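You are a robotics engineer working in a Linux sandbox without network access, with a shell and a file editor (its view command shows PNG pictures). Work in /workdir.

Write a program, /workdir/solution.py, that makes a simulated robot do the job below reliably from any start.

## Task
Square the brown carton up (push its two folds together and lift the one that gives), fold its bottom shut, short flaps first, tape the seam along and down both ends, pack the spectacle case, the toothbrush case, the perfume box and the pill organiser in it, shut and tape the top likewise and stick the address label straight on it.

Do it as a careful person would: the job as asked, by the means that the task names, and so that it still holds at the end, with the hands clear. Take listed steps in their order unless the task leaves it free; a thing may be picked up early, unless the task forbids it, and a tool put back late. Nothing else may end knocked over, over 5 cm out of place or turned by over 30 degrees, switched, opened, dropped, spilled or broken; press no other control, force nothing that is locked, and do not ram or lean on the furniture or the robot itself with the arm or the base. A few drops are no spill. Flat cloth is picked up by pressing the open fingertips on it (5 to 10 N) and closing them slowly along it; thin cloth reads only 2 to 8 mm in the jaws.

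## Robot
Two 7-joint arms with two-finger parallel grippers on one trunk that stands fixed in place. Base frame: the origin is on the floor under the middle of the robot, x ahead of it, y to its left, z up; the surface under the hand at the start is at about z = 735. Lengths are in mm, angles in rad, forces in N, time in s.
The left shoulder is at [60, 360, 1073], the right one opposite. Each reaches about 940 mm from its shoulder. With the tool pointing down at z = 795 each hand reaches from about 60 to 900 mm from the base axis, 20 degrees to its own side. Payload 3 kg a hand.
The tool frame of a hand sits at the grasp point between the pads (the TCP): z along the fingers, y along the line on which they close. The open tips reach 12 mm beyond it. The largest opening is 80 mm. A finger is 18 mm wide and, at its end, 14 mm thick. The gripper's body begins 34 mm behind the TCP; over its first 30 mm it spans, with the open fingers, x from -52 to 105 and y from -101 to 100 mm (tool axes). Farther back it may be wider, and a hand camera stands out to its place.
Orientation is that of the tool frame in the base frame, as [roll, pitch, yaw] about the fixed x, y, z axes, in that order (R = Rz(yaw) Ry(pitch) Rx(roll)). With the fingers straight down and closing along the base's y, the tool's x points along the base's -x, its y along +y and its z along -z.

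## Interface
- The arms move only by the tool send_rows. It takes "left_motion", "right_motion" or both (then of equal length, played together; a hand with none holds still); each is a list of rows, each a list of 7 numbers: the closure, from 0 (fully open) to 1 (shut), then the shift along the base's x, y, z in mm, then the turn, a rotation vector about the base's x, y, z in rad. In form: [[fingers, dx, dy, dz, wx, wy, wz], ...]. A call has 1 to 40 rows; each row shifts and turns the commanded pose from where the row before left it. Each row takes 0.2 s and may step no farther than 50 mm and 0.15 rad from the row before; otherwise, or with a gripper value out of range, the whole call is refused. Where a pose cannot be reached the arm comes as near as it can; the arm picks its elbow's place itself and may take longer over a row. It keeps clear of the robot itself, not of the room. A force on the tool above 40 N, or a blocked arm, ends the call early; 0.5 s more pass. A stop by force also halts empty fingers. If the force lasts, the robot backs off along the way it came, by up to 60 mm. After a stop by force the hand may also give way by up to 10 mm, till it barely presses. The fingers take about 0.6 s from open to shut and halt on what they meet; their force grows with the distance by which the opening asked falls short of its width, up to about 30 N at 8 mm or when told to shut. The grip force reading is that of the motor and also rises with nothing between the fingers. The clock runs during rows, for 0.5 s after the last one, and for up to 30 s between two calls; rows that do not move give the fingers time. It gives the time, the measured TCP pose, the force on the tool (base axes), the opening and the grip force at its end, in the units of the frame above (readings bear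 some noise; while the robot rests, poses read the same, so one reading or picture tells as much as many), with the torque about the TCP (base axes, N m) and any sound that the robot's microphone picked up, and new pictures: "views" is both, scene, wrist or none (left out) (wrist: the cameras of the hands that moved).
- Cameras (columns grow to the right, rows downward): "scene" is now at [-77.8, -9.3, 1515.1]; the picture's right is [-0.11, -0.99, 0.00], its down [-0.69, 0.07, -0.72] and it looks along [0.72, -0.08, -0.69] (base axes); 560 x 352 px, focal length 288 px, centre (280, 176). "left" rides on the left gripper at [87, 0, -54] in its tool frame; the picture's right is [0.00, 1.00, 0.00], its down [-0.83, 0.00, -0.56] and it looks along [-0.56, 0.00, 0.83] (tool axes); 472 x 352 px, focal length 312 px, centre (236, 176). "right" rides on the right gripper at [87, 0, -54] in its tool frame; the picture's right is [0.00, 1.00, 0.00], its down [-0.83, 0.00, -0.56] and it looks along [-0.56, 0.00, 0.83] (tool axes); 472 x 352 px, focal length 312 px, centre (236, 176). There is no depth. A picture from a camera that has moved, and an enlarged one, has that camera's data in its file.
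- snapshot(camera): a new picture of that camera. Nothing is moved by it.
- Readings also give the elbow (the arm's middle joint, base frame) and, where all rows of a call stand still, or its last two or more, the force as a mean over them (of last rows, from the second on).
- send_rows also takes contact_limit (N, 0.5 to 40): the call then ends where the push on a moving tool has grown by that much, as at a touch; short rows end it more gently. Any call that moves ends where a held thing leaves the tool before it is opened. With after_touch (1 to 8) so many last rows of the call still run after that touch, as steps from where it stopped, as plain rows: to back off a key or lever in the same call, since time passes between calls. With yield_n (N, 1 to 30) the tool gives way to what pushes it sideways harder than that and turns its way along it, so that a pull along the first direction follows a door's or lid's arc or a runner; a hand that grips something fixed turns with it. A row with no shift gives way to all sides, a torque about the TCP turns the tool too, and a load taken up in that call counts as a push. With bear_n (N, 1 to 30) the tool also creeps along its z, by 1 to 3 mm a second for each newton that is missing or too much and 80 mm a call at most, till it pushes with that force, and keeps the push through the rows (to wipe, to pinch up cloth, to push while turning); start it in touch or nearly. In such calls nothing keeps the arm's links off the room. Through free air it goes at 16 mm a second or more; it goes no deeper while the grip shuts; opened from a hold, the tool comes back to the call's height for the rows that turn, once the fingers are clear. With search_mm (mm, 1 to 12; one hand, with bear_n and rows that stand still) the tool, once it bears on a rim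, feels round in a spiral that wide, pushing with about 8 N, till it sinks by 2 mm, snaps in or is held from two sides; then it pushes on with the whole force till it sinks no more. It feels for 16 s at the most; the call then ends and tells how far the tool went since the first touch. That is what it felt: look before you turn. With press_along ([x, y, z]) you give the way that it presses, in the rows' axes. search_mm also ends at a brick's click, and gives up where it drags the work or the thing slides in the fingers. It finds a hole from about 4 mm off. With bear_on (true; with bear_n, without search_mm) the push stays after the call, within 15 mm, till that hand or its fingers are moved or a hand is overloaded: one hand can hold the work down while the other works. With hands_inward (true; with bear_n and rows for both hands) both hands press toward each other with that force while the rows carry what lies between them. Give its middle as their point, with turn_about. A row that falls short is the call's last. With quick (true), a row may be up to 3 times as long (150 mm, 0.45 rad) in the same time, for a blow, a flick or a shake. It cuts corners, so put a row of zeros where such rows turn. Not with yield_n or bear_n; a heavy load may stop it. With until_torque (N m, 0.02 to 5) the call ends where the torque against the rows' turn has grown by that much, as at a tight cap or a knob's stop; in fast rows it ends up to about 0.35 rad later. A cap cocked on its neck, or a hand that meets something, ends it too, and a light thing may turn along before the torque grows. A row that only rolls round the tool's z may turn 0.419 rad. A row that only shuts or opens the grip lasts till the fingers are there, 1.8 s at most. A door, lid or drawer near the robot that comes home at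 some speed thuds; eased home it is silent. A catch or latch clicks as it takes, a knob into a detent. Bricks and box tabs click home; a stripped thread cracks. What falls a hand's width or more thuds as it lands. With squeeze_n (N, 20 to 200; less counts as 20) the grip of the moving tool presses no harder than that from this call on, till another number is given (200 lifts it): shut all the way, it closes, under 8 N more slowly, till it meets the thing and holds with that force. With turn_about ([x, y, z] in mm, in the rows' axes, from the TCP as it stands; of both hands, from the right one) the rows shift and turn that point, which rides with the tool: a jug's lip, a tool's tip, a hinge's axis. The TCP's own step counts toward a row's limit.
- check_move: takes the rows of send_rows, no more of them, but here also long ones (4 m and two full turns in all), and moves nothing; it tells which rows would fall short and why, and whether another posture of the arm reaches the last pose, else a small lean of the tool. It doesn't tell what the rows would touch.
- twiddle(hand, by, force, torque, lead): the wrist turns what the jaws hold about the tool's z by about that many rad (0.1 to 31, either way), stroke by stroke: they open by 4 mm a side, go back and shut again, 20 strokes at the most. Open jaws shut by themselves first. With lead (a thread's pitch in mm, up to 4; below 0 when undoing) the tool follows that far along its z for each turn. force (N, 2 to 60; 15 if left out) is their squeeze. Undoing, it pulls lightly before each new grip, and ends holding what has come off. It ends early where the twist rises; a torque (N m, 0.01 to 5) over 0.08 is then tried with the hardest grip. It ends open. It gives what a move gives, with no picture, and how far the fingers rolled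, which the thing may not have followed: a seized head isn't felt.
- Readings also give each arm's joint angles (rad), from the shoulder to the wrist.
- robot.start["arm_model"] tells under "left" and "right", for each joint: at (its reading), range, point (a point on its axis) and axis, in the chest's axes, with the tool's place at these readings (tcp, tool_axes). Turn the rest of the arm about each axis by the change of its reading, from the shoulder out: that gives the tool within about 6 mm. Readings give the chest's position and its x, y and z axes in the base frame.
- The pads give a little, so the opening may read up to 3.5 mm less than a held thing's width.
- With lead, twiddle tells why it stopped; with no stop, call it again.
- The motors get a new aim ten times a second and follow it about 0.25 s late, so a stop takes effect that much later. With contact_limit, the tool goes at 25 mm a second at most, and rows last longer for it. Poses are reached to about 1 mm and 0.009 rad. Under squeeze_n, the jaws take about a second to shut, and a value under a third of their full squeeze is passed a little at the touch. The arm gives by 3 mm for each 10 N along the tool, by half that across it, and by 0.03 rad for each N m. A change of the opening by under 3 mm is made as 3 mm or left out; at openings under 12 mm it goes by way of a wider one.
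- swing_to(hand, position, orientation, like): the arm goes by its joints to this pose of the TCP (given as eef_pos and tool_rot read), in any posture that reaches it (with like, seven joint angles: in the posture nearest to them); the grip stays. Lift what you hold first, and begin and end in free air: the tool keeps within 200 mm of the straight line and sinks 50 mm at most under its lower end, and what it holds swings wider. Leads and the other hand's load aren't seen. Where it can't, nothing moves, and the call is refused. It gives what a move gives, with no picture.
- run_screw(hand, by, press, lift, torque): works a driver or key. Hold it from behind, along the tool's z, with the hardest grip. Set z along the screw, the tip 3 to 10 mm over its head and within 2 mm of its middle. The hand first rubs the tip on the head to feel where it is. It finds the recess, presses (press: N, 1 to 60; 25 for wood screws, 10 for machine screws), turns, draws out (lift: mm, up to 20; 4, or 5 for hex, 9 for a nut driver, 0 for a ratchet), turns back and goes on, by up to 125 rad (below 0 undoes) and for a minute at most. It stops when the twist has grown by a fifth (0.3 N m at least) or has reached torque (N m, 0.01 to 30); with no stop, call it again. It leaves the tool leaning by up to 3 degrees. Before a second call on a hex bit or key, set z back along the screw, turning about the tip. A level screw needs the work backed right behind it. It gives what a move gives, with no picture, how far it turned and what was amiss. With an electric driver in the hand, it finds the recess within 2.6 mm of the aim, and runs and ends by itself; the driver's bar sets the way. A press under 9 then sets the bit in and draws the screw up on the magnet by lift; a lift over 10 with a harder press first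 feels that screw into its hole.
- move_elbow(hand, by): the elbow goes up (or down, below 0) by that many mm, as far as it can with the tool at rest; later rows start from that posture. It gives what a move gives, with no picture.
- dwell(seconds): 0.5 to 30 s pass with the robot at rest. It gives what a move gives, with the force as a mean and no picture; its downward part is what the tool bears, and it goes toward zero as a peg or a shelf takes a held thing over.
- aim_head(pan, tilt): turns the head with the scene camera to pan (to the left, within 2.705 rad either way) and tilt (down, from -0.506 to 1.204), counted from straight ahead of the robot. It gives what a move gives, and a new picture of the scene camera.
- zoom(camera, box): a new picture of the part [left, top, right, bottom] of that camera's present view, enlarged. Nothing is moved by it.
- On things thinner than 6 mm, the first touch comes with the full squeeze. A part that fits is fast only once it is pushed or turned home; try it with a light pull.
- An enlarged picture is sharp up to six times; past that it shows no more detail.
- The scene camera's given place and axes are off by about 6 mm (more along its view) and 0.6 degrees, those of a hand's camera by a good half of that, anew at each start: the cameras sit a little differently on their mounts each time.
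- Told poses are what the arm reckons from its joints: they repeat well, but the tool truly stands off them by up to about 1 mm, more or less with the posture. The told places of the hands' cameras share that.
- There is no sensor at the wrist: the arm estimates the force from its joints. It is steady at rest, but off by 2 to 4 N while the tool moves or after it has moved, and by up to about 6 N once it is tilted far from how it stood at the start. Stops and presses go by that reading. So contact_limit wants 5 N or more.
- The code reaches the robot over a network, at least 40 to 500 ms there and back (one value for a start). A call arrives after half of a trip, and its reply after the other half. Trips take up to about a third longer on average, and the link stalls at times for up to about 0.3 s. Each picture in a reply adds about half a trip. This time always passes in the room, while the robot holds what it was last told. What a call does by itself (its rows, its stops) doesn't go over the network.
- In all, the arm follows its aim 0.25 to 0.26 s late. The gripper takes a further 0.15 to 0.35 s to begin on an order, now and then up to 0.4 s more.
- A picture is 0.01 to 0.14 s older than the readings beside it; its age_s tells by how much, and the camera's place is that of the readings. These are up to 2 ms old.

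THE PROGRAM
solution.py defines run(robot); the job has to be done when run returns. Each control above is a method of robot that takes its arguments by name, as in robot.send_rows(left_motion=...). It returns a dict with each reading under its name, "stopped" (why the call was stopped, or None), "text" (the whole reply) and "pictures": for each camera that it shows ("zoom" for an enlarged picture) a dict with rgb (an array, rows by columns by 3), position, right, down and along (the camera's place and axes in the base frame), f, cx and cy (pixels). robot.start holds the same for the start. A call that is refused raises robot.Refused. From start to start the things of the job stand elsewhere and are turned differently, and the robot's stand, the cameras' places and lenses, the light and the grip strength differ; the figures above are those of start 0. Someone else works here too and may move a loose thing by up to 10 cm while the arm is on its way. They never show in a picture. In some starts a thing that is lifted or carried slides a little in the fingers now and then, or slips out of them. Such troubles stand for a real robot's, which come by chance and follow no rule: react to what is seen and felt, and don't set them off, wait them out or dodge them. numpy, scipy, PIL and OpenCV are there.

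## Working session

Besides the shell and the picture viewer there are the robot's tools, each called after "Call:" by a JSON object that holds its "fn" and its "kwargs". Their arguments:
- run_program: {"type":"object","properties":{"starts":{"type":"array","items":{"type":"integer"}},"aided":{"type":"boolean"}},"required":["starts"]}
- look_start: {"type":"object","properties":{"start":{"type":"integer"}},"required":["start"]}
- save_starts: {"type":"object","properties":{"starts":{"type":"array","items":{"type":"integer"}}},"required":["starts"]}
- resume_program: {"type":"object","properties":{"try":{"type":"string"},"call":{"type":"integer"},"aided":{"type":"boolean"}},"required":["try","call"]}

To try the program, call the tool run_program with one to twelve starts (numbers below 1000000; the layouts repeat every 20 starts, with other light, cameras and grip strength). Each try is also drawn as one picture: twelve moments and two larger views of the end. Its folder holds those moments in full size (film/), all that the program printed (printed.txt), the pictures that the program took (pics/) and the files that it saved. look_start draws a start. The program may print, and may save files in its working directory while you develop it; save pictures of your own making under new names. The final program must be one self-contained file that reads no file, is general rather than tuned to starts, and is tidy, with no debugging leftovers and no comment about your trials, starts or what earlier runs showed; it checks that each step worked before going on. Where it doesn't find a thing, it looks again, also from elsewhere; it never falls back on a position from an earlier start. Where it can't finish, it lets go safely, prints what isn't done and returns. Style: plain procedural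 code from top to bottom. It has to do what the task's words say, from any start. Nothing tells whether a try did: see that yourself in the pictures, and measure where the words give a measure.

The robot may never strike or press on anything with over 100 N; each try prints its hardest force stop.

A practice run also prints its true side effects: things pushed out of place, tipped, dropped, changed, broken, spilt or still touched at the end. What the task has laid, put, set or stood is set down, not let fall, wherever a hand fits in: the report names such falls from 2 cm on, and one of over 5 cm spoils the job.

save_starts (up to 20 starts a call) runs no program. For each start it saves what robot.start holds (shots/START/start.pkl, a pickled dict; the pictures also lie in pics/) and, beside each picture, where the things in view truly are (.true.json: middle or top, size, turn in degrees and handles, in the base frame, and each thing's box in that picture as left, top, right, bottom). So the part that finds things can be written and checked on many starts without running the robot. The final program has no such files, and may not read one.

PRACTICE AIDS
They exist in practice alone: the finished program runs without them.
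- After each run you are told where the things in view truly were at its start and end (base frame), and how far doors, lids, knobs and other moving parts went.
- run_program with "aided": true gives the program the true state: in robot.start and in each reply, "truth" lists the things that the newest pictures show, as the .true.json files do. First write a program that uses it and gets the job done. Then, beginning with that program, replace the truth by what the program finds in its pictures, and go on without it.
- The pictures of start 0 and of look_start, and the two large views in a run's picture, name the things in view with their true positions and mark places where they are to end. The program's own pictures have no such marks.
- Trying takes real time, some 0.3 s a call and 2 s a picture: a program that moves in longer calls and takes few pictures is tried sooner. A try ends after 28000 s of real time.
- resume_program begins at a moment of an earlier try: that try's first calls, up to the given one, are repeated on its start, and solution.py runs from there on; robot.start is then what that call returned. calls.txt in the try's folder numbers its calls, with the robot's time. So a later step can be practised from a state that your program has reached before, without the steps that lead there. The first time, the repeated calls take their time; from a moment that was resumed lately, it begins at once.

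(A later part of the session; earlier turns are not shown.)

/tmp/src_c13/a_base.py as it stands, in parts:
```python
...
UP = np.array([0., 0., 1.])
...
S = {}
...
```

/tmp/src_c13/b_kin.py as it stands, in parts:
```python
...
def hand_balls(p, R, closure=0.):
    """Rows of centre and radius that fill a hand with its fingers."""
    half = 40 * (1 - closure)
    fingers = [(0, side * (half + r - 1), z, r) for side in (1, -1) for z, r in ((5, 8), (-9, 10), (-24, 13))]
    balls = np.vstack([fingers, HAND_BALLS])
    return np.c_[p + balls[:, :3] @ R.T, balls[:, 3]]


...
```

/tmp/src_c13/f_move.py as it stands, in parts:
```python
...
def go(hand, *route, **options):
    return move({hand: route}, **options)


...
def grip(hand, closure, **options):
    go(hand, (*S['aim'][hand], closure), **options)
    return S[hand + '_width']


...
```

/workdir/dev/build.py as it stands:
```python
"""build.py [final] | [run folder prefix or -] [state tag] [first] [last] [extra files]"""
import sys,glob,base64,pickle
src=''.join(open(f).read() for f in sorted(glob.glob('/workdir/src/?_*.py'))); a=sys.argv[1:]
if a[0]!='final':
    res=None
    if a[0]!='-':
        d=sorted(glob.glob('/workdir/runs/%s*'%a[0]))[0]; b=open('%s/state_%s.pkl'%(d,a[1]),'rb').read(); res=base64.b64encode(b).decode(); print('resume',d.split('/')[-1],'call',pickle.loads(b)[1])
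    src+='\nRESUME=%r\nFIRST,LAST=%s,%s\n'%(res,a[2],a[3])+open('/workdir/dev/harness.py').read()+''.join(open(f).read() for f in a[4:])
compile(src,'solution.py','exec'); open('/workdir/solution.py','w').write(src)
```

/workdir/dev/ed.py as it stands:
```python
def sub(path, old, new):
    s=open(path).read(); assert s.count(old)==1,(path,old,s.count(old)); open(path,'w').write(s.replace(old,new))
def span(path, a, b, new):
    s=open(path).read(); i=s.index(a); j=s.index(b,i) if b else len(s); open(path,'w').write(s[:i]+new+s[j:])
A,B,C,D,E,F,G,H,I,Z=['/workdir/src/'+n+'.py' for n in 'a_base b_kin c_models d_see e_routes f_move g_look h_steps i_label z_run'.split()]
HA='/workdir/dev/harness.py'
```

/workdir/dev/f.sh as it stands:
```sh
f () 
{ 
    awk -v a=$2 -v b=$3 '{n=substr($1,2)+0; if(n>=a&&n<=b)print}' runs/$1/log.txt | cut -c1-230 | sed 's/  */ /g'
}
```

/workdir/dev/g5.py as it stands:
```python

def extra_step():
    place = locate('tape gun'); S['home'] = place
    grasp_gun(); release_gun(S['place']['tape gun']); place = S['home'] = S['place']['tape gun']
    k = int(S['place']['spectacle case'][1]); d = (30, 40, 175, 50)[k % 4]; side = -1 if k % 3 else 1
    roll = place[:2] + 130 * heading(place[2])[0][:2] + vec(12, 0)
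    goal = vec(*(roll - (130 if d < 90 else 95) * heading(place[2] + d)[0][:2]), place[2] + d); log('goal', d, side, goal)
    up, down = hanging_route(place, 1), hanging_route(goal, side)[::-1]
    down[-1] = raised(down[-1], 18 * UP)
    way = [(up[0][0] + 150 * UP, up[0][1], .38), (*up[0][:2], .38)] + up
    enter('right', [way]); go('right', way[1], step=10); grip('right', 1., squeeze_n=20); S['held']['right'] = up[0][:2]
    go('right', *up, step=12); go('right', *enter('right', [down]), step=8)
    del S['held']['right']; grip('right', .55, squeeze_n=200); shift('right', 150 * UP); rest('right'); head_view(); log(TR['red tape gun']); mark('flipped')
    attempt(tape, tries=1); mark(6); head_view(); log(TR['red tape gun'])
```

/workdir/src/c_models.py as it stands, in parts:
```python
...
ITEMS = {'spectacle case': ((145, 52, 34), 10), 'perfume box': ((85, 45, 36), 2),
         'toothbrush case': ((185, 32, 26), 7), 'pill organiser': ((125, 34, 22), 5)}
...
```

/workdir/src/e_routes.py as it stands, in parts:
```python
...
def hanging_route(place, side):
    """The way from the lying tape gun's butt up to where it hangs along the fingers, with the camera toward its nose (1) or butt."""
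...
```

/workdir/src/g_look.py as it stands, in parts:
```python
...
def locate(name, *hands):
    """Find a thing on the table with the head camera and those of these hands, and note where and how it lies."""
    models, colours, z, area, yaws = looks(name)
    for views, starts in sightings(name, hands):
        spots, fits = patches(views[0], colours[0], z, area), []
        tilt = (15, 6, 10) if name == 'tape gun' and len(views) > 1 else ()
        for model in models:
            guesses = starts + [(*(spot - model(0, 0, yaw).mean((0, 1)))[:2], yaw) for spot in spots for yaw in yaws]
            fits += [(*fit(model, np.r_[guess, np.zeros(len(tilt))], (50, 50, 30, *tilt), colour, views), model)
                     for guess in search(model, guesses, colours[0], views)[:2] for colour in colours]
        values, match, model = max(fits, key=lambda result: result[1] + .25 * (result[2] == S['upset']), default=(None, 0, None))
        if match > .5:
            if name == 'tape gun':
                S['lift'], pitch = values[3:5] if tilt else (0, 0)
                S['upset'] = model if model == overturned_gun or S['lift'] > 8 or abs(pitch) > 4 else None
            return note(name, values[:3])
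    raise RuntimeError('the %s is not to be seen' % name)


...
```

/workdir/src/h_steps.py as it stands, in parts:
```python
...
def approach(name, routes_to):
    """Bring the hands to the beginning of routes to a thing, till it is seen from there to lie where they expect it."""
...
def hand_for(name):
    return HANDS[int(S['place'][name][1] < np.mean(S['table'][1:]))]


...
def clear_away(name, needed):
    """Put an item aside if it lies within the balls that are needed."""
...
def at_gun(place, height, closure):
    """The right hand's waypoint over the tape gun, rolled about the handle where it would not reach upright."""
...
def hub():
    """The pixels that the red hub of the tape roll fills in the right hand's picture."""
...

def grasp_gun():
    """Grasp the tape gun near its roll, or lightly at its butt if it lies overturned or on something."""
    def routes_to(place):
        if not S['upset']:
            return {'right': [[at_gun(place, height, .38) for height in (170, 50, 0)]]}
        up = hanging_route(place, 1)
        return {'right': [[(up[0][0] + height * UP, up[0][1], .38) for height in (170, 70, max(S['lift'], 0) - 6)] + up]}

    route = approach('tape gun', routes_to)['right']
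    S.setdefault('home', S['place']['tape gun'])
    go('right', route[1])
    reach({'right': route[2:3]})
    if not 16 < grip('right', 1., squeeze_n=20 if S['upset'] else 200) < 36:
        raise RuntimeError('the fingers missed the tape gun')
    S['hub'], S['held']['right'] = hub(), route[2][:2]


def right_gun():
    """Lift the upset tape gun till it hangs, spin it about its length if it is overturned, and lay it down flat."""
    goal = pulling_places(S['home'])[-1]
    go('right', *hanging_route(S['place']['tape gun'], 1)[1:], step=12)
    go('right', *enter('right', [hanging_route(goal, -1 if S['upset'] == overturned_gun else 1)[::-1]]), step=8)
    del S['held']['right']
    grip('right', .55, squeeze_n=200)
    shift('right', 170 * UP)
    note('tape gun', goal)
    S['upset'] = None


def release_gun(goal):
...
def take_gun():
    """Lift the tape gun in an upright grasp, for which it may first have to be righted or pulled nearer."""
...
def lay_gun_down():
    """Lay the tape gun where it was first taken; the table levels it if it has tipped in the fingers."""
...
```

```bash
cd /workdir; for s in 40 51 64 65 66 67; do echo == $s; awk '/== mark 5/{p=1} p' runs/110_start$s/log.txt | grep -E "tape gun|PRINT|FAIL|flipped|goal|thud|mark 6|touch" | sed 's/  */ /g; s/\[ /[/g; s/.name.: .red tape gun., //; s/.size.: \[[^]]*\], //' | cut -c1-220 | tail -22; done; . dev/f.sh; f 110_start66 40 80
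```

```text
== 40
[139] tape gun [798.3 -428.7 -80.2] err [0.3 0.3 -0.2] [0.77, 0.77, 0.27, 0.42] None [] 0.0 0
[143] tape gun ('right',) [797.5 -428.7 -79.9] err [-0.5 0.3 0.1] [0.83, 0.83, 0.49, 0.43] None [8.2 -0.2 5. ] 0.3 0
[152] tape gun ('right',) [797.4 -429.1 -79.9] err [-0.6 -0.1 0.1] [0.83, 0.83, 0.48, 0.42] None [9.1 -0.1 5.5] 0.2 0
[152] goal 50 -1 [719.5 -492.3 -29.9]
[169] {'centre': [800.0, -557.0, 770.0], 'yaw': -29.0, 'tilt': 173, 'foot_top_z': [723.0, 818.0], 'handles': [[727.0, -497.0, 780.0]]}
[169] == mark flipped t=317
[173] tape gun ('right',) [729.9 -500.1 -29.1] err [2.9 -3.1 -0.1] [0.29, 0.29, 0.63, 0.35] overturned_gun [7.3 -3.5 2.7] 21.5 173
[177] tape gun ('right',) [723.9 -496.4 -29.2] err [-3.1 0.6 -0.2] [0.99, 0.84] overturned_gun [20. 2.3 -1.7] 20.0 173
[181] tape gun ('right',) [725.3 -496.7 -29. ] err [-1.7 0.3 -0. ] [0.89, 0.85] overturned_gun [23.6 -0.6 1.3] 23.6 173
[197] tape gun ('right',) [800.1 -448.3 -80. ] err [-0.9 -0.3 -0. ] [0.88, 0.89, 0.49, 0.27] None [1.5 1.6 -6.4] 0.9 0
[201] tape gun ('right',) [801.2 -448. -79.9] err [0.2 -0. 0.1] [0.83, 0.83, 0.5, 0.41] None [10.3 0.3 6.1] -0.1 0
[252] tape gun ('right',) [797.2 -428. -79.1] err [0.2 -0. -0.1] [0.82, 0.82, 0.45, 0.42] None [9.2 -0.2 6. ] 0.1 0
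[264] == mark 6 t=512
[265] {'centre': [831.0, -517.0, 764.0], 'yaw': -79.0, 'tilt': 0, 'foot_top_z': [735.0, 793.0], 'handles': [[797.0, -428.0, 764.0]]}
== 51
[146] tape gun ('right',) [797.9 -300.4 -89.2] err [-0.1 0.6 -0.2] [0.87, 0.87, 0.46, 0.46] None [8.3 0.1 4.4] 0.9 0
[155] tape gun ('right',) [799.4 -300.6 -89.6] err [-0.6 0.4 0.4] [0.88, 0.88, 0.47, 0.46] None [8. 0.1 4.3] 0.5 0
[155] goal 30 -1 [746.5 -318.5 -59.6]
[173] {'centre': [787.0, -413.0, 771.0], 'yaw': -60.0, 'tilt': 172, 'foot_top_z': [722.0, 821.0], 'handles': [[756.0, -324.0, 782.0]]}
[173] == mark flipped t=294
[180] tape gun ('right',) [777.1 -321. -67. ] err [22.1 3. -7. ] [0.31, 0.16, 0.43, 0.43, 0.21, 0.15, 0.6, 0.6] overturned_gun [] 0.0 172
[184] tape gun ('right',) [772.2 -355.8 -59.6] err [17.2 -31.8 0.4] [0.84, 0.84, 0.57, 0.84] overturned_gun [23. 4.6 1.9] 23.0 172
[188] tape gun ('right',) [775.1 -361.1 -58.3] err [20.1 -37.1 1.7] [0.68, 0.58] overturned_gun [23.3 0.1 0.3] 23.3 172
[192] tape gun ('right',) [780.1 -369.6 -59.5] err [25.1 -45.6 0.5] [0.63, 0.64] overturned_gun [29.5 2.7 -0.1] 29.5 172
[196] tape gun ('right',) [780.1 -370. -59.7] err [25.1 -46. 0.3] [0.52, 0.56] overturned_gun [26.2 2.2 0.1] 26.2 172
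[202] swing_to heard: thud | stopped (right hand): the held thing left the tool; the commanded pose is now the measured one
[202] PRINT Trying again, because a swing was stopped: stopped (right hand): the held thing left the tool; the commanded pose is now the measured one
[212] tape gun ('right',) [728.6 -416. -38.7] err [23.6 -25. 0.3] [0.84, 0.82] overturned_gun [9.7 2.3 10.2] 9.7 171
[216] tape gun ('right',) [736.3 -418.7 -39.3] err [31.3 -27.7 -0.3] [0.73, 0.72] overturned_gun [28. 2.6 0.3] 28.0 171
[220] tape gun ('right',) [747.6 -427.5 -39.3] err [42.6 -36.5 -0.3] [0.63, 0.6] overturned_gun [26.9 2.4 0.2] 26.9 171
[225] tape gun ('right',) [703.2 -390.8 -38.4] err [-1.8 0.2 0.6] [0.34, 0.27, 0.68, 0.54] overturned_gun [31.4 5.9 5.4] 28.2 171
[230] tape gun ('right',) [703.4 -391.7 -38.8] err [-1.6 -0.7 0.2] [1.0, 0.97] overturned_gun [33.2 2.6 0.3] 33.2 171
[246] tape gun ('right',) [800.2 -320.5 -89.3] err [-0.8 0.5 0.7] [0.92, 0.92, 0.28, 0.28] None [5.8 2.4 -4.1] 1.2 0
[250] tape gun ('right',) [800.6 -320.3 -89.4] err [-0.4 0.7 0.6] [0.87, 0.87, 0.45, 0.45] None [6.7 -0.2 3.6] 0.9 0
[310] tape gun ('right',) [800.1 -302.6 -89.5] err [0.1 0.4 0.5] [0.87, 0.87, 0.46, 0.38] None [2.2 9.6 -24.3] 0.7 0
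[322] == mark 6 t=551
[323] {'centre': [818.0, -397.0, 764.0], 'yaw': -90.0, 'tilt': 0, 'foot_top_z': [735.0, 793.0], 'handles': [[800.0, -303.0, 764.0]]}
== 64
[110] tape gun [791.4 -360.7 -73.6] err [0.4 -0.7 0.4] [0.75, 0.74, 0.45, 0.25] None [] 0.0 0
[114] tape gun ('right',) [790.8 -358.5 -73.3] err [-0.2 1.5 0.7] [0.84, 0.84, 0.46, 0.39] None [-1. -1.1 -0.9] 0.0 0
[123] tape gun ('right',) [790.8 -358.6 -73.2] err [-0.2 1.4 0.8] [0.85, 0.85, 0.4, 0.47] None [9.2 -1.1 7. ] 0.3 0
[123] goal 175 -1 [859.7 -576. 101.8]
[128] FAILED RuntimeError('out of the reach of the right arm') [('extra_step', 1887), ('enter', 878)]
== 65
[125] tape gun [848.9 -316.4 -91. ] err [-0.1 -0.4 -0. ] [0.75, 0.76, 0.28, 0.27] None [] 0.0 0
[129] tape gun ('right',) [848.4 -314.9 -90.9] err [-0.6 1.1 0.1] [0.87, 0.87, 0.42, 0.28] None [0.4 2. -6.2] 0.2 0
[138] tape gun ('right',) [848.4 -315. -91.3] err [-0.6 1. -0.3] [0.88, 0.88, 0.36, 0.28] None [-0.9 1.5 -6.2] -0.2 0
[138] goal 40 1 [776.2 -343.5 -51.3]
[143] FAILED RuntimeError('a move was stopped: stopped in row 27 (right hand): the held thing left the tool; the commanded pose is now the measured one') [('extra_step', 1887), ('go', 763), ('move', 1855), ('move', 758)]
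== 66
[132] tape gun [904.3 -381.2 -94.7] err [-1.7 -0.2 0.3] [0.8, 0.8, 0.28, 0.28] None [] 0.0 0
[136] tape gun ('right',) [904.9 -380.8 -93.8] err [-1.1 0.2 1.2] [0.75, 0.75, 0.34, 0.31] None [-3.7 4. -9.6] -0.5 0
[145] tape gun ('right',) [905.8 -379.7 -92.5] err [-0.2 0.3 0.5] [0.73, 0.73, 0.29, 0.3] None [-4.3 4.1 -9.8] -1.0 0
[145] goal 30 -1 [852.1 -394.2 -62.5]
[145] FAILED RuntimeError('out of the reach of the right arm') [('extra_step', 1886), ('enter', 878)]
== 67
[128] tape gun [811.2 -407.9 -80.2] err [-1.8 -0.9 -0.2] [0.79, 0.79, 0.42, 0.24] None [] 0.0 0
[132] tape gun ('right',) [811.3 -407.2 -79.9] err [-1.7 -0.2 0.1] [0.82, 0.82, 0.45, 0.29] None [6.8 0.6 4.8] -0.6 0
[141] tape gun ('right',) [810.5 -408. -80.6] err [-1.5 -1. 0.4] [0.82, 0.82, 0.44, 0.45] None [4. 0.2 2.3] -0.8 0
[141] goal 40 -1 [745.1 -451.7 -40.6]
[158] {'centre': [809.0, -523.0, 762.0], 'yaw': -41.0, 'tilt': 176, 'foot_top_z': [722.0, 802.0], 'handles': [[749.0, -449.0, 756.0]]}
[158] == mark flipped t=358
[162] tape gun ('right',) [748.3 -448.7 -42.2] err [-1.7 0.3 -1.2] [0.22, 0.2, 0.67, 0.34] overturned_gun [2.8 -1.8 2.7] -5.1 176
[166] tape gun ('right',) [748.7 -449.1 -40.3] err [-1.3 -0.1 0.7] [0.62, 0.6, 0.83, 0.83] overturned_gun [-3. -2.8 5.7] -3.1 176
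[170] tape gun ('right',) [748.2 -448.2 -39.1] err [-1.8 0.8 1.9] [0.36, 0.33, 0.84, 0.84] overturned_gun [-2.9 -1.9 4.6] -2.9 176
[172] send_rows stopped in row 15 (right hand): touch
[172] PRINT Trying again, because something is in the way of the fingers
[180] tape gun ('right',) [748.3 -448.1 -38.8] err [-1.7 0.9 2.2] [0.34, 0.32, 0.82, 0.82] overturned_gun [-3. -1.4 3.8] -3.0 176
[182] send_rows stopped in row 15 (right hand): touch
[182] PRINT Trying again, because something is in the way of the fingers
[190] tape gun ('right',) [748.2 -448. -39. ] err [-1.8 1. 2. ] [0.29, 0.33, 0.83, 0.83] overturned_gun [-3.1 -1.5 3.6] -3.1 176
[192] send_rows stopped in row 15 (right hand): touch
[192] PRINT Trying again, because something is in the way of the fingers
[200] tape gun ('right',) [748.2 -447.9 -38.8] err [-1.8 1.1 2.2] [0.32, 0.3, 0.81, 0.81] overturned_gun [-2.9 -1.6 4.4] -2.9 176
[202] send_rows stopped in row 15 (right hand): touch
[202] FAILED RuntimeError('something is in the way of the fingers') [('extra_step', 1889), ('attempt', 938), ('tape', 1555), ('attempt', 938), ('roll_strip', 1507), ('take_gun', 1463), ('grasp_gun', 1431), ('reach', 1127
[202] l p[640.8 -32.6 938.4] F[-0.5 4.3 18.4] w80.0 g0.1 r p[728.5 -432. 772.7] F[0.9 2.2 1.8] w50.0 g0.0 stopped in row 15 (right hand): touch
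[45] flat carton ('left', 'right') [722. -95.6 14.1] err [-0.5 -0.1 0.1] [0.9, 0.9]
[60] == mark 2 t=93
[60] ## square the carton up
[61] carton [ 677.6 -100.8 44.4 -1.4 -1.5 1.5 0.4 12.4] err [-13.7 -12.4 0.4] [0.95] ri=-0
[64] carton [ 677.4 -100.6 44.1 -1.9 -2.7 1.7 -0.1 12.1] err [-13.9 -12.2 0.1] [0.95] ba=0.2 fr=0.1 le=0 ri=-0
[71] carton [692.5 -94.9 63.5 -1.1 -1.5 0.5 0.3 26.8] err [-25.5 -31.9 -0.5] [0.95] ri=-0
[76] carton [692. -94.9 63.8 -1.3 -1.7 0.6 0.4 26.7] err [-26. -31.9 -0.2] [0.92] ba=0.2 fr=-0 le=0 ri=-0
```

```bash
cd /workdir; python3 - <<'E'
exec(open('/workdir/dev/ed.py').read())
sub(G,"key=lambda result: result[1] + .25 * (result[2] == S['upset']), ","key=lambda result: result[1], ")
span(H,'def grasp_gun','def right_gun','''def grasp_gun():
    """Grasp the tape gun near its roll, or lightly at its butt if it lies overturned or on something."""
    def routes_to(place):
        route = [at_gun(place, height, .38) for height in (170, 50, 0)]
        if S['upset']:
            up = hanging_route(place, 1)
            route[1:] = [(up[0][0] + height * UP, up[0][1], .38) for height in (70, max(S['lift'], 0) - 6)] + up
        return {'right': [route]}

    route = approach('tape gun', routes_to)['right']
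    S.setdefault('home', S['place']['tape gun'])
    go('right', route[1])
    if go('right', route[2], step=5, contact_limit=9):
        go('right', *route[1::-1])
        for name in ITEMS:
            if name in S['boxes'] and hand_for(name) == 'right':
                locate(name, 'right')
                clear_away(name, hand_balls(*route[2]))
        raise RuntimeError('something was in the way of the fingers')
    if not 16 < grip('right', 1., squeeze_n=20 if S['upset'] else 200) < 36:
        raise RuntimeError('the fingers missed the tape gun')
    S['hub'], S['held']['right'] = hub(), route[2][:2]


''')
s=open('dev/g5.py').read()
s=s.replace("grasp_gun(); release_gun(S['place']['tape gun']); place = S['home'] = S['place']['tape gun']","take_gun(); lay_gun_down(); place = S['place']['tape gun']").replace("(30, 40, 175, 50)","(30, 40, 65, 50)").replace("; S['home'] = place\n","\n")
open('dev/g5.py','w').write(s)
E
python3 dev/build.py - - 0 5 dev/g5.py
```

```text
(no output)
```

Call:
{"fn": "run_program", "kwargs": {"starts": [51,64,65,66,67], "aided": true}}

```text
start 51: the program ran to its end; ended at 786 s after 435 calls; force stops 0; side effects: none; picture: runs/111_start51/film.png
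truly, at the start (base frame, mm): brown carton middle [681.0, 51.0, 737.0], turned -87.0 degrees; spectacle case middle [734.0, 364.0, 752.0], turned 178.0 degrees; brown carton inside top [637.0, 49.0, 823.0], turned -87.0 degrees; toothbrush case middle [699.0, -358.0, 748.0], turned -94.0 degrees; perfume box middle [700.0, 249.0, 753.0], turned -137.0 degrees; pill organiser middle [641.0, -369.0, 746.0], turned -93.0 degrees; address label middle [870.0, 265.0, 810.0], turned -78.0 degrees; brown carton back bottom flap middle [597.0, -124.0, 747.0], turned to 0.0 degrees (shut 90.0, open 0.0); brown carton back wall middle [691.0, -118.0, 747.0], turned to 178.0 degrees (shut 90.0, open 0.0); brown carton back top flap middle [785.0, -113.0, 747.0], turned to 0.0 degrees (shut 90.0, open 0.0); brown carton front bottom flap middle [588.0, 46.0, 737.0], turned to 0.0 degrees (shut 90.0, open 0.0); brown carton left bottom flap middle [589.0, 81.0, 744.0], turned to 0.0 degrees (shut 90.0, open 0.0); brown carton left wall middle [679.0, 86.0, 744.0], turned to 2.0 degrees (shut 90.0, open 0.0); brown carton left top flap middle [769.0, 92.0, 744.0], turned to 0.0 degrees (shut 90.0, open 0.0); red tape gun middle [817.0, -394.0, 764.0], turned -89.0 degrees; label feeder middle [895.0, 270.0, 772.0], turned -78.0 degrees
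truly, at the end (base frame, mm): brown carton middle [624.0, -66.0, 871.0], turned -47.0 degrees; spectacle case middle [734.0, 364.0, 752.0], turned 178.0 degrees; brown carton inside top [687.0, -7.0, 916.0], turned -47.0 degrees; toothbrush case middle [836.0, -547.0, 748.0], turned -140.0 degrees; perfume box middle [720.0, 268.0, 753.0], turned -137.0 degrees; pill organiser middle [644.0, -289.0, 746.0], turned -78.0 degrees; address label middle [870.0, 265.0, 810.0], turned -78.0 degrees
truly, parts that move: brown carton back bottom flap turns from 90 (shut) to 0 (open) degrees: 0 at the start, -0.2 to 90.3 on the way, 90.3 at the end; brown carton back wall turns from 90 (shut) to 0 (open) degrees: 178 at the start, 50.8 to 178 on the way, 90.1 at the end; brown carton back top flap turns from 90 (shut) to 0 (open) degrees: 0 at the start, 0 to 2.7 on the way, 1.5 at the end; brown carton front bottom flap turns from 90 (shut) to 0 (open) degrees: 0 at the start, -1.3 to 90.3 on the way, 90.2 at the end; brown carton left bottom flap turns from 90 (shut) to 0 (open) degrees: 0 at the start, 0 to 98.7 on the way, 90 at the end; brown carton left wall turns from 90 (shut) to 0 (open) degrees: 2 at the start, 2 to 129.2 on the way, 89.9 at the end; brown carton left top flap turns from 90 (shut) to 0 (open) degrees: 0 at the start, 0 to 0 on the way, -0 at the end; brown carton front top flap turns from 90 (shut) to 0 (open) degrees: 0 at the start, -0.9 to 1.8 on the way, 0.1 at the end

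start 64: the program ran to its end; ended at 526 s after 273 calls; force stops 0; side effects: none; picture: runs/111_start64/film.png
truly, at the start (base frame, mm): brown carton middle [705.0, 61.0, 737.0], turned -91.0 degrees; spectacle case middle [610.0, 357.0, 752.0], turned -79.0 degrees; brown carton inside top [660.0, 62.0, 823.0], turned -91.0 degrees; toothbrush case middle [692.0, -372.0, 748.0], turned -92.0 degrees; perfume box middle [723.0, 288.0, 753.0], turned -150.0 degrees; pill organiser middle [628.0, -419.0, 746.0], turned -95.0 degrees; address label middle [882.0, 314.0, 810.0], turned -84.0 degrees; brown carton back bottom flap middle [607.0, -107.0, 747.0], turned to 0.0 degrees (shut 90.0, open 0.0); brown carton back wall middle [701.0, -109.0, 747.0], turned to 178.0 degrees (shut 90.0, open 0.0); brown carton left bottom flap middle [616.0, 98.0, 744.0], turned to 0.0 degrees (shut 90.0, open 0.0); brown carton front bottom flap middle [611.0, 63.0, 737.0], turned to 0.0 degrees (shut 90.0, open 0.0); brown carton back top flap middle [795.0, -111.0, 747.0], turned to 0.0 degrees (shut 90.0, open 0.0); brown carton left wall middle [706.0, 96.0, 744.0], turned to 2.0 degrees (shut 90.0, open 0.0); brown carton left top flap middle [796.0, 94.0, 744.0], turned to 0.0 degrees (shut 90.0, open 0.0)
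truly, at the end (base frame, mm): brown carton middle [625.0, -85.0, 871.0], turned -47.0 degrees; spectacle case middle [610.0, 357.0, 752.0], turned -79.0 degrees; brown carton inside top [689.0, -26.0, 916.0], turned -47.0 degrees; toothbrush case middle [692.0, -372.0, 748.0], turned -92.0 degrees; perfume box middle [723.0, 288.0, 753.0], turned -150.0 degrees; pill organiser middle [628.0, -419.0, 746.0], turned -95.0 degrees; address label middle [882.0, 314.0, 810.0], turned -84.0 degrees
truly, parts that move: brown carton back bottom flap turns from 90 (shut) to 0 (open) degrees: 0 at the start, -0.7 to 90.3 on the way, 90.3 at the end; brown carton back wall turns from 90 (shut) to 0 (open) degrees: 178 at the start, 50.9 to 178 on the way, 90.1 at the end; brown carton left bottom flap turns from 90 (shut) to 0 (open) degrees: 0 at the start, 0 to 97.4 on the way, 90 at the end; brown carton front bottom flap turns from 90 (shut) to 0 (open) degrees: 0 at the start, -1.1 to 90.3 on the way, 90.2 at the end; brown carton back top flap turns from 90 (shut) to 0 (open) degrees: 0 at the start, 0 to 3.3 on the way, 1.7 at the end; brown carton left wall turns from 90 (shut) to 0 (open) degrees: 2 at the start, 2 to 129.1 on the way, 89.9 at the end; brown carton left top flap turns from 90 (shut) to 0 (open) degrees: 0 at the start, 0 to 0 on the way, 0 at the end; brown carton front top flap turns from 90 (shut) to 0 (open) degrees: 0 at the start, -0.2 to 2.4 on the way, -0.1 at the end
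Trying again, because a move was stopped: stopped in row 5 (right hand): the arm was blocked; the commanded pose is now the measured one

start 65: the program ran to its end; ended at 577 s after 280 calls; force stops 0; side effects: none; picture: runs/111_start65/film.png
truly, at the start (base frame, mm): brown carton middle [659.0, 58.0, 737.0], turned -89.0 degrees; spectacle case middle [626.0, 357.0, 752.0], turned -88.0 degrees; brown carton inside top [614.0, 57.0, 823.0], turned -89.0 degrees; toothbrush case middle [686.0, -412.0, 748.0], turned 80.0 degrees; perfume box middle [719.0, 303.0, 753.0], turned -91.0 degrees; pill organiser middle [605.0, -299.0, 746.0], turned -81.0 degrees; address label middle [820.0, 357.0, 810.0], turned -109.0 degrees; brown carton left bottom flap middle [568.0, 92.0, 744.0], turned to 0.0 degrees (shut 90.0, open 0.0); brown carton back bottom flap middle [569.0, -114.0, 747.0], turned to 0.0 degrees (shut 90.0, open 0.0); brown carton left wall middle [658.0, 93.0, 744.0], turned to 2.0 degrees (shut 90.0, open 0.0); brown carton front bottom flap middle [565.0, 56.0, 737.0], turned to 0.0 degrees (shut 90.0, open 0.0); brown carton back wall middle [663.0, -111.0, 747.0], turned to 178.0 degrees (shut 90.0, open 0.0); brown carton left top flap middle [748.0, 95.0, 744.0], turned to 0.0 degrees (shut 90.0, open 0.0); brown carton back top flap middle [756.0, -109.0, 747.0], turned to 0.0 degrees (shut 90.0, open 0.0); brown carton front top flap middle [753.0, 60.0, 737.0], turned to 0.0 degrees (shut 90.0, open 0.0); label feeder middle [844.0, 349.0, 772.0], turned -109.0 degrees
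truly, at the end (base frame, mm): brown carton middle [623.0, -72.0, 871.0], turned -45.0 degrees; spectacle case middle [626.0, 357.0, 752.0], turned -88.0 degrees; brown carton inside top [685.0, -11.0, 916.0], turned -45.0 degrees; toothbrush case middle [725.0, -286.0, 748.0], turned 82.0 degrees; perfume box middle [719.0, 303.0, 753.0], turned -91.0 degrees; pill organiser middle [583.0, -320.0, 746.0], turned -82.0 degrees; address label middle [820.0, 357.0, 810.0], turned -109.0 degrees
truly, parts that move: brown carton left bottom flap turns from 90 (shut) to 0 (open) degrees: 0 at the start, 0 to 98.1 on the way, 90 at the end; brown carton back bottom flap turns from 90 (shut) to 0 (open) degrees: 0 at the start, 0 to 90.3 on the way, 90.3 at the end; brown carton left wall turns from 90 (shut) to 0 (open) degrees: 2 at the start, 2 to 129.3 on the way, 89.9 at the end; brown carton front bottom flap turns from 90 (shut) to 0 (open) degrees: 0 at the start, -1 to 90.3 on the way, 90.2 at the end; brown carton back wall turns from 90 (shut) to 0 (open) degrees: 178 at the start, 50.7 to 178 on the way, 90.1 at the end; brown carton left top flap turns from 90 (shut) to 0 (open) degrees: 0 at the start, 0 to 0 on the way, 0 at the end; brown carton back top flap turns from 90 (shut) to 0 (open) degrees: 0 at the start, 0 to 3 on the way, 1.7 at the end; brown carton front top flap turns from 90 (shut) to 0 (open) degrees: 0 at the start, 0 to 2.4 on the way, 0.1 at the end

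start 66: the program ran to its end; ended at 263 s after 145 calls; force stops 0; side effects: lp carton back bottom is still touched; lp carton front bottom is still touched; picture: runs/111_start66/film.png
truly, at the start (base frame, mm): brown carton middle [702.0, -13.0, 737.0], turned -76.0 degrees; spectacle case middle [710.0, 220.0, 752.0], turned -112.0 degrees; brown carton inside top [658.0, -24.0, 823.0], turned -76.0 degrees; toothbrush case middle [742.0, -467.0, 748.0], turned -99.0 degrees; perfume box middle [781.0, 355.0, 753.0], turned -163.0 degrees; pill organiser middle [658.0, -460.0, 746.0], turned 71.0 degrees; address label middle [888.0, 249.0, 810.0], turned -80.0 degrees; brown carton back bottom flap middle [652.0, -200.0, 747.0], turned to 0.0 degrees (shut 90.0, open 0.0); brown carton right bottom flap middle [664.0, -233.0, 740.0], turned to -0.0 degrees (shut 90.0, open 0.0); brown carton left wall middle [693.0, 21.0, 744.0], turned to 2.0 degrees (shut 90.0, open 0.0); brown carton left bottom flap middle [606.0, -1.0, 744.0], turned to 0.0 degrees (shut 90.0, open 0.0); brown carton left top flap middle [780.0, 43.0, 744.0], turned to 0.0 degrees (shut 90.0, open 0.0); brown carton front bottom flap middle [611.0, -36.0, 737.0], turned to 0.0 degrees (shut 90.0, open 0.0); brown carton back wall middle [743.0, -178.0, 747.0], turned to 178.0 degrees (shut 90.0, open 0.0); brown carton front top flap middle [793.0, 10.0, 737.0], turned to 0.0 degrees (shut 90.0, open 0.0); label feeder middle [914.0, 254.0, 772.0], turned -80.0 degrees
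truly, at the end (base frame, mm): brown carton middle [646.0, -129.0, 871.0], turned -46.0 degrees; spectacle case middle [710.0, 220.0, 752.0], turned -112.0 degrees; brown carton inside top [709.0, -69.0, 916.0], turned -46.0 degrees; toothbrush case middle [742.0, -467.0, 748.0], turned -99.0 degrees; perfume box middle [781.0, 355.0, 753.0], turned -163.0 degrees; pill organiser middle [658.0, -460.0, 746.0], turned 71.0 degrees; address label middle [888.0, 249.0, 810.0], turned -80.0 degrees; brown carton left bottom flap middle [654.0, -12.0, 918.0], turned to 90.0 degrees (shut 90.0, open 0.0); brown carton back bottom flap middle [740.0, -39.0, 922.0], turned to 90.3 degrees (shut 90.0, open 0.0); brown carton front bottom flap middle [678.0, -99.0, 922.0], turned to 90.3 degrees (shut 90.0, open 0.0); brown carton left wall middle [624.0, 19.0, 871.0], turned to 89.9 degrees (shut 90.0, open 0.0); brown carton back wall middle [771.0, -9.0, 871.0], turned to 90.1 degrees (shut 90.0, open 0.0); brown carton left top flap middle [624.0, 19.0, 782.0], turned to 0.0 degrees (shut 90.0, open 0.0); brown carton back top flap middle [770.0, -10.0, 778.0], turned to 2.1 degrees (shut 90.0, open 0.0); brown carton front top flap middle [647.0, -129.0, 778.0], turned to 0.5 degrees (shut 90.0, open 0.0); brown carton right wall middle [794.0, -156.0, 871.0], turned to 89.9 degrees (shut 90.0, open 0.0)
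truly, parts that move: brown carton back bottom flap turns from 90 (shut) to 0 (open) degrees: 0 at the start, -2.4 to 90.3 on the way, 90.3 at the end; brown carton right bottom flap turns from 90 (shut) to 0 (open) degrees: -0 at the start, -0 to 93.5 on the way, 90 at the end; brown carton left wall turns from 90 (shut) to 0 (open) degrees: 2 at the start, 2 to 129.4 on the way, 89.9 at the end; brown carton left bottom flap turns from 90 (shut) to 0 (open) degrees: 0 at the start, 0 to 98 on the way, 90 at the end; brown carton left top flap turns from 90 (shut) to 0 (open) degrees: 0 at the start, 0 to 0 on the way, 0 at the end; brown carton front bottom flap turns from 90 (shut) to 0 (open) degrees: 0 at the start, -1.3 to 90.3 on the way, 90.3 at the end; brown carton back wall turns from 90 (shut) to 0 (open) degrees: 178 at the start, 50.6 to 178 on the way, 90.1 at the end; brown carton front top flap turns from 90 (shut) to 0 (open) degrees: 0 at the start, 0 to 2 on the way, 0.5 at the end

start 67: the program ran to its end; ended at 686 s after 298 calls; force stops 0; side effects: none; picture: runs/111_start67/film.png
truly, at the start (base frame, mm): brown carton middle [737.0, -47.0, 737.0], turned -90.0 degrees; spectacle case middle [641.0, 293.0, 752.0], turned -9.0 degrees; brown carton inside top [692.0, -47.0, 823.0], turned -90.0 degrees; toothbrush case middle [705.0, -534.0, 748.0], turned -80.0 degrees; perfume box middle [734.0, 127.0, 753.0], turned 114.0 degrees; pill organiser middle [622.0, -515.0, 746.0], turned -107.0 degrees; address label middle [837.0, 213.0, 810.0], turned -90.0 degrees; brown carton back bottom flap middle [643.0, -217.0, 747.0], turned to 0.0 degrees (shut 90.0, open 0.0); label feeder middle [863.0, 213.0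, 772.0], turned -90.0 degrees; brown carton left bottom flap middle [647.0, -12.0, 744.0], turned to 0.0 degrees (shut 90.0, open 0.0); brown carton left wall middle [737.0, -12.0, 744.0], turned to 2.0 degrees (shut 90.0, open 0.0); brown carton back wall middle [737.0, -217.0, 747.0], turned to 178.0 degrees (shut 90.0, open 0.0); brown carton front bottom flap middle [643.0, -47.0, 737.0], turned to 0.0 degrees (shut 90.0, open 0.0); brown carton left top flap middle [827.0, -12.0, 744.0], turned to 0.0 degrees (shut 90.0, open 0.0); brown carton front top flap middle [831.0, -47.0, 737.0], turned to 0.0 degrees (shut 90.0, open 0.0); brown carton back top flap middle [831.0, -217.0, 747.0], turned to 0.0 degrees (shut 90.0, open 0.0)
truly, at the end (base frame, mm): brown carton middle [617.0, -138.0, 871.0], turned -50.0 degrees; spectacle case middle [641.0, 293.0, 752.0], turned -9.0 degrees; brown carton inside top [683.0, -82.0, 916.0], turned -50.0 degrees; toothbrush case middle [706.0, -577.0, 748.0], turned -80.0 degrees; perfume box middle [674.0, 187.0, 753.0], turned 113.0 degrees; pill organiser middle [622.0, -515.0, 746.0], turned -107.0 degrees; address label middle [837.0, 213.0, 810.0], turned -90.0 degrees
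truly, parts that move: brown carton back bottom flap turns from 90 (shut) to 0 (open) degrees: 0 at the start, -0.2 to 90.3 on the way, 90.3 at the end; brown carton left bottom flap turns from 90 (shut) to 0 (open) degrees: 0 at the start, 0 to 99.3 on the way, 90 at the end; brown carton left wall turns from 90 (shut) to 0 (open) degrees: 2 at the start, 2 to 128.7 on the way, 89.9 at the end; brown carton back wall turns from 90 (shut) to 0 (open) degrees: 178 at the start, 51.3 to 178 on the way, 90.1 at the end; brown carton front bottom flap turns from 90 (shut) to 0 (open) degrees: 0 at the start, -1 to 90.3 on the way, 90.2 at the end; brown carton left top flap turns from 90 (shut) to 0 (open) degrees: 0 at the start, 0 to 0 on the way, -0 at the end; brown carton front top flap turns from 90 (shut) to 0 (open) degrees: 0 at the start, -0.1 to 1.9 on the way, 0.4 at the end; brown carton back top flap turns from 90 (shut) to 0 (open) degrees: 0 at the start, -0.3 to 1.9 on the way, 1.9 at the end
Trying again, because something was in the way of the fingers
```

```bash
cd /workdir; for s in 51 64 65 66 67; do echo == $s; awk '/\] goal/{p=1} p' runs/111_start$s/log.txt | grep -E "tape gun|PRINT|FAIL|flipped|goal|thud|mark 6|touch|case|organ" | sed 's/  */ /g; s/\[ /[/g; s/.name.: .red tape gun., //; s/.size.: \[[^]]*\], //' | cut -c1-190 | tail -16; done
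```

```text
== 51
[165] goal 30 -1 [745. -316.3 -58.9]
[183] {'centre': [786.0, -414.0, 770.0], 'yaw': -57.0, 'tilt': 173, 'foot_top_z': [723.0, 818.0], 'handles': [[751.0, -327.0, 780.0]]}
[183] == mark flipped t=310
[187] tape gun ('right',) [747.9 -326. -56.1] err [-3.1 1. 0.9] [0.21, 0.21, 0.68, 0.68] overturned_gun [26. 5.1 6.8] 26.0 173
[191] tape gun ('right',) [747.5 -323.9 -57.4] err [-3.5 3.1 -0.4] [0.23, 0.73] overturned_gun [14.5 3.8 -5.7] 14.5 173
[211] tape gun ('right',) [796.8 -316.3 -88.9] err [-0.2 0.7 0.1] [0.92, 0.92, 0.36, 0.37] None [3.1 9.5 -24.8] 1.3 0
[215] tape gun ('right',) [797.2 -316.1 -89. ] err [0.2 0.9 0. ] [0.88, 0.88, 0.37, 0.37] None [2.3 9.5 -24.4] 0.7 0
[271] tape gun ('right',) [798.7 -303.4 -89. ] err [-0.3 0.6 -0. ] [0.9, 0.9, 0.37, 0.36] None [3.1 9.7 -24.5] 1.0 0
[290] tape gun ('right',) [798.9 -303.3 -88.9] err [-0.1 0.7 0.1] [0.88, 0.88, 0.45, 0.45] None [8.6 0.1 4.8] 0.7 0
[345] tape gun ('right',) [799.7 -305.9 -89.1] err [-0.3 1.1 -0.1] [0.89, 0.89, 0.37, 0.37] None [2.8 9.6 -24.6] 0.8 0
[364] tape gun ('right',) [799.9 -305.9 -89.1] err [-0.1 1.1 -0.1] [0.88, 0.87, 0.46, 0.47] None [7.5 -0.2 4.3] 0.9 0
[422] tape gun ('right',) [800.2 -308.5 -88.7] err [-0.8 0.5 0.3] [0.88, 0.88, 0.35, 0.36] None [2.8 9.8 -24.5] 1.0 0
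[434] == mark 6 t=786
[435] {'centre': [820.0, -402.0, 764.0], 'yaw': -89.0, 'tilt': 0, 'foot_top_z': [735.0, 793.0], 'handles': [[801.0, -309.0, 764.0]]}
== 64
[130] goal 65 -1 [713.1 -462.6 -7.7]
[148] {'centre': [816.0, -492.0, 769.0], 'yaw': -6.0, 'tilt': 174, 'foot_top_z': [724.0, 813.0], 'handles': [[725.0, -465.0, 777.0]]}
[148] == mark flipped t=278
[166] tape gun ('right',) [735.8 -466. -7.6] err [10.8 -1. -1.6] [0.24, 0.0, 0.32, 0.2, 0.3, 0.23, 0.22, 0.25, 0.0, 0.3, 0.44, 0.25, 0.25, 0.2, 0.72, 0.2] overturned_gun [] 0.0 174
[171] tape gun ('right',) [723.7 -465. -7.1] err [-1.3 0. -1.1] [0.38, 0.24, 0.63, 0.32] overturned_gun [6.5 -2.1 7.9] 19.1 174
[175] tape gun ('right',) [722.6 -464.7 -7.2] err [-2.4 0.3 -1.2] [0.38, 0.27, 0.62, 0.33] overturned_gun [6.7 -3.8 7.6] 19.5 174
[177] PRINT Trying again, because a move was stopped: stopped in row 5 (right hand): the arm was blocked; the commanded pose is now the measured one
[186] tape gun ('right',) [723.3 -464.6 -7.7] err [-1.7 0.4 -1.7] [0.39, 0.27, 0.65, 0.32] overturned_gun [6.3 -1.9 7.7] 18.8 174
[202] tape gun ('right',) [794.7 -375.3 -73.3] err [-0.3 1.7 0.7] [0.87, 0.87, 0.45, 0.5] None [8.3 -4.2 9.8] 0.8 0
[206] tape gun ('right',) [794.8 -375.2 -73.4] err [-0.2 1.8 0.6] [0.84, 0.84, 0.41, 0.29] None [6.5 1.8 -3.5] 0.7 0
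[260] tape gun ('right',) [791.1 -358.6 -73.1] err [0.1 1.4 -0.1] [0.86, 0.86, 0.4, 0.46] None [11. -0. 6.4] 0.8 0
[272] == mark 6 t=525
[273] {'centre': [835.0, -445.0, 764.0], 'yaw': -73.0, 'tilt': 0, 'foot_top_z': [735.0, 793.0], 'handles': [[791.0, -360.0, 764.0]]}
== 65
[161] goal 30 -1 [796.1 -331.2 -61.5]
[180] {'centre': [831.0, -422.0, 762.0], 'yaw': -61.0, 'tilt': 176, 'foot_top_z': [723.0, 802.0], 'handles': [[802.0, -332.0, 756.0]]}
[180] == mark flipped t=361
[184] tape gun ('right',) [800.9 -330.8 -61.7] err [-1.1 1.2 -0.7] [0.2, 0.19, 0.75, 0.75] overturned_gun [-2.7 -2.4 -0.3] -2.7 176
[188] tape gun ('right',) [800.4 -331.7 -62.3] err [-1.6 0.3 -1.3] [0.2, 0.89] overturned_gun [-2.8 -0.9 -7. ] -2.8 176
[208] tape gun ('right',) [830.7 -330. -90.9] err [-1.3 0. 0.1] [0.92, 0.92, 0.41, 0.41] None [2.6 9.4 -23.7] 0.4 0
[212] tape gun ('right',) [830.8 -329.9 -90.9] err [-1.2 0.1 0.1] [0.9, 0.9, 0.41, 0.41] None [0.8 9.2 -23.2] 0.4 0
[267] tape gun ('right',) [847.5 -316.7 -91.3] err [-0.5 0.3 -0.3] [0.87, 0.87, 0.29, 0.33] None [-0.4 7.8 -20.2] -0.1 0
[279] == mark 6 t=576
[280] {'centre': [863.0, -411.0, 764.0], 'yaw': -91.0, 'tilt': 0, 'foot_top_z': [735.0, 793.0], 'handles': [[848.0, -317.0, 764.0]]}
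== 66
[145] goal 30 -1 [852.2 -396. -63.2]
[145] FAILED RuntimeError('out of the reach of the right arm') [('extra_step', 1893), ('enter', 878)]
== 67
[165] == mark flipped t=381
[169] tape gun ('right',) [750.9 -445.1 -40.6] err [-1.1 -0.1 -0.6] [0.22, 0.24, 0.62, 0.3] overturned_gun [-1.1 -4.4 1.7] -5.2 174
[173] tape gun ('right',) [750.2 -442.9 -41.6] err [-1.8 0.1 -1.6] [0.23, 0.77] overturned_gun [-3.7 -0.6 -7.3] -3.7 176
[175] send_rows stopped in row 15 (right hand): touch
[178] toothbrush case ('right',) [702.9 -535.3 100.5] err [-3.1 -1.3 0.5] [0.92, 0.92]
[182] toothbrush case ('right',) [701.8 -533.7 100.1] err [-4.2 0.3 0.1] [0.77, 0.77]
[194] toothbrush case ('right',) [702.6 -576.2 100.1] err [-3.4 0.8 0.1] [0.75, 0.75]
[198] pill organiser ('right',) [618.8 -516.7 72.9] err [-3.2 -1.7 -0.1] [0.9, 0.9]
[198] PRINT Trying again, because something was in the way of the fingers
[203] tape gun ('right',) [765.9 -417.5 -43.3] err [-0.1 0.5 -0.3] [0.14, 0.61] overturned_gun [-0.9 -2.8 2.6] -0.9 174
[207] tape gun ('right',) [765. -415.7 -44.2] err [-1. 1.3 -1.2] [0.17, 0.2, 0.65, 0.65] overturned_gun [-2.3 -1.7 -9.4] -2.3 176
[229] tape gun ('right',) [813.8 -424.1 -80. ] err [-1.2 -1.1 0. ] [0.84, 0.84, 0.39, 0.28] None [-2. 3.8 -11.9] -0.9 0
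[233] tape gun ('right',) [814.4 -424.3 -80. ] err [-0.6 -1.3 0. ] [0.81, 0.81, 0.43, 0.4] None [14.6 1.7 8. ] -1.4 0
[285] tape gun ('right',) [811.3 -408.1 -79.7] err [-0.7 -0.1 0.3] [0.82, 0.82, 0.45, 0.4] None [12.6 1.6 6.6] -1.2 0
[297] == mark 6 t=685
[298] {'centre': [846.0, -497.0, 764.0], 'yaw': -80.0, 'tilt': 0, 'foot_top_z': [735.0, 793.0], 'handles': [[812.0, -408.0, 764.0]]}
```

```bash
cd /workdir; . dev/f.sh; f 111_start51 191 434 | grep -v "tape gun\|carton" | cut -c1-200; f 111_start64 170 182; sed -n 175,179p runs/111_start64/calls.txt; ls runs/111_start64/film
```

```text
[195] hub 29356 0.739 true tcp [-26.4 -0.2 -7.3] dir [ 85.8 -17.3 37.5] grip 21.9 F [1.1, 0.3, 1.0]
[219] hub 48774 0.743 true tcp [54.8 0.1 3.1] dir [93.4 17.1 -0. ] grip 22.5 F [0.7, -1.0, 5.1]
[228] hub 46326 0.050 true tcp [54.8 0.1 2.2] dir [93.5 17.1 -2.9] grip 21.5 F [0.7, -0.6, -3.8]
[231] hub 46410 0.048 true tcp [55.3 -0.9 2. ] dir [93.6 16.8 -3.3] grip 21.7 F [0.7, -1.3, -1.0]
[235] press 12.6 in 4 [-0.2, 0.1, 4.9, 5.3] F [4.0, -5.7, -1.9]
[241] press 9.4 in 4 [2.0, 2.4, 4.3, 5.6] F [-0.1, -1.1, 4.7]
[243] MISS left [-1. -0.1 -9.2] F [0.3, -1.1, -1.9] [-0.087, 0.464, 0.574, 1.843, 0.211, 0.766, -1.372]
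[254] press 22.0 in 7 [1.4, 2.6, 4.3, 4.0, 5.2, 4.7] F [-3.3, 2.8, -2.8]
[257] MISS left [-1.5 0.9 -9.3] F [-0.2, -0.7, -3.4] [-0.279, 0.84, 0.684, 1.279, 0.281, 1.361, -1.888]
[263] hub 42540 0.128 true tcp [52. 0.1 2.4] dir [93.2 17.1 -2.8] grip 21.7 F [2.3, 1.7, -2.9]
[283] taped False [84, 83, 83, 82, 81, 79, 79, 80, 80, 78, 78, 79, 77, 78, 77, 77, 77, 77, 77, 79, 78, 77, 78, 56, 57, 60, 65, 24, 22, 25, 0]
[294] hub 48872 0.012 true tcp [55.5 -0.6 2.1] dir [93.4 17. -0.4] grip 21.6 F [1.1, 0.5, 2.2]
[303] hub 48155 0.018 true tcp [55.4 0.1 1.4] dir [93.4 17.6 -0.4] grip 21.5 F [2.2, -0.2, -2.4]
[306] hub 48308 0.018 true tcp [55.7 -0.5 1.9] dir [93.5 17.3 -0.7] grip 21.7 F [0.8, -0.3, -0.2]
[310] press 12.7 in 4 [-0.5, -0.2, 4.4, 5.1] F [3.8, -4.4, -3.0]
[316] press 9.7 in 4 [1.9, 2.0, 4.1, 5.7] F [2.5, -2.6, 4.9]
[318] MISS left [-2.2 -0.8 -9.4] F [-0.5, -0.9, -2.0] [-0.087, 0.463, 0.576, 1.848, 0.22, 0.761, -1.381]
[329] press 21.9 in 7 [1.5, 2.4, 4.2, 4.9, 5.3, 4.6] F [-2.4, 2.8, -1.5]
[332] MISS left [-0.5 -0.2 -9. ] F [0.0, -1.9, -1.8] [-0.269, 0.848, 0.677, 1.258, 0.276, 1.374, -1.88]
[338] hub 44324 0.094 true tcp [52.5 -0.3 1.8] dir [93.4 17.1 -0.2] grip 22.5 F [3.7, -1.6, -4.0]
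[357] taped False [84, 82, 82, 82, 80, 79, 78, 79, 78, 80, 77, 78, 78, 79, 78, 79, 79, 79, 79, 78, 77, 79, 78, 62, 60, 57, 60, 23, 21, 20, 2]
[368] hub 49027 0.006 true tcp [55.1 0. 1.9] dir [93.2 17.7 -0.2] grip 21.9 F [2.1, -0.9, 0.4]
[377] hub 48140 0.025 true tcp [55.8 -0.2 1.7] dir [93.4 17.5 -0.4] grip 22.0 F [0.2, -0.4, -3.9]
[380] hub 48248 0.022 true tcp [55.2 -0. 2.1] dir [93.6 17.1 -0.5] grip 21.9 F [0.3, -1.3, -0.7]
[387] press 16.8 in 7 [0.1, -0.5, 4.2, 4.9, 5.1, 5.2] F [4.8, -3.4, -2.0]
[393] press 8.2 in 4 [0.9, 1.5, 4.1, 4.4] F [1.7, -0.8, 4.1]
[395] MISS left [ -1.6 0. -10.4] F [-1.2, -2.0, -2.7] [-0.065, 0.459, 0.546, 1.845, 0.239, 0.766, -1.395]
[406] press 18.7 in 7 [2.9, 3.2, 7.1, 6.9, 7.2, 7.6] F [-2.7, 0.9, -2.0]
[409] MISS left [-1.3 -0.8 -9.5] F [-0.6, -1.6, -2.9] [-0.253, 0.841, 0.653, 1.258, 0.298, 1.374, -1.894]
[415] hub 44718 0.091 true tcp [52.6 -0.8 1.2] dir [93.4 17.1 -1. ] grip 21.2 F [1.6, -0.8, -3.9]
[434] taped True [82, 82, 82, 81, 82, 79, 80, 79, 79, 80, 80, 78, 78, 76, 77, 78, 77, 77, 77, 78, 78, 79, 79, 58, 63, 56, 59, 23, 19, 22, 25]
[434] == mark 6 t=786
[171] tape gun ('right',) [ 723.7 -465. -7.1] err [-1.3 0. -1.1] [0.38, 0.24, 0.63, 0.32] overturned_gun [ 6.5 -2.1 7.9] 19.1 174
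[175] tape gun ('right',) [ 722.6 -464.7 -7.2] err [-2.4 0.3 -1.2] [0.38, 0.27, 0.62, 0.33] overturned_gun [ 6.7 -3.8 7.6] 19.5 174
[177] send_rows the right forearm leant on something, up to 22 N | stopped in row 5 (right hand): the arm was blocked; the commanded pose is now the measured one
[177] PRINT Trying again, because a move was stopped: stopped in row 5 (right hand): the arm was blocked; the commanded pose is now the measured one
175 322.1 s snapshot
176 325.1 s send_rows
177 327.5 s send_rows
178 328.4 s send_rows
179 330.2 s send_rows
00_0s.png
01_31s.png
02_35s.png
03_59s.png
04_84s.png
05_128s.png
06_166s.png
07_242s.png
08_288s.png
09_411s.png
10_484s.png
11_526s.png
```

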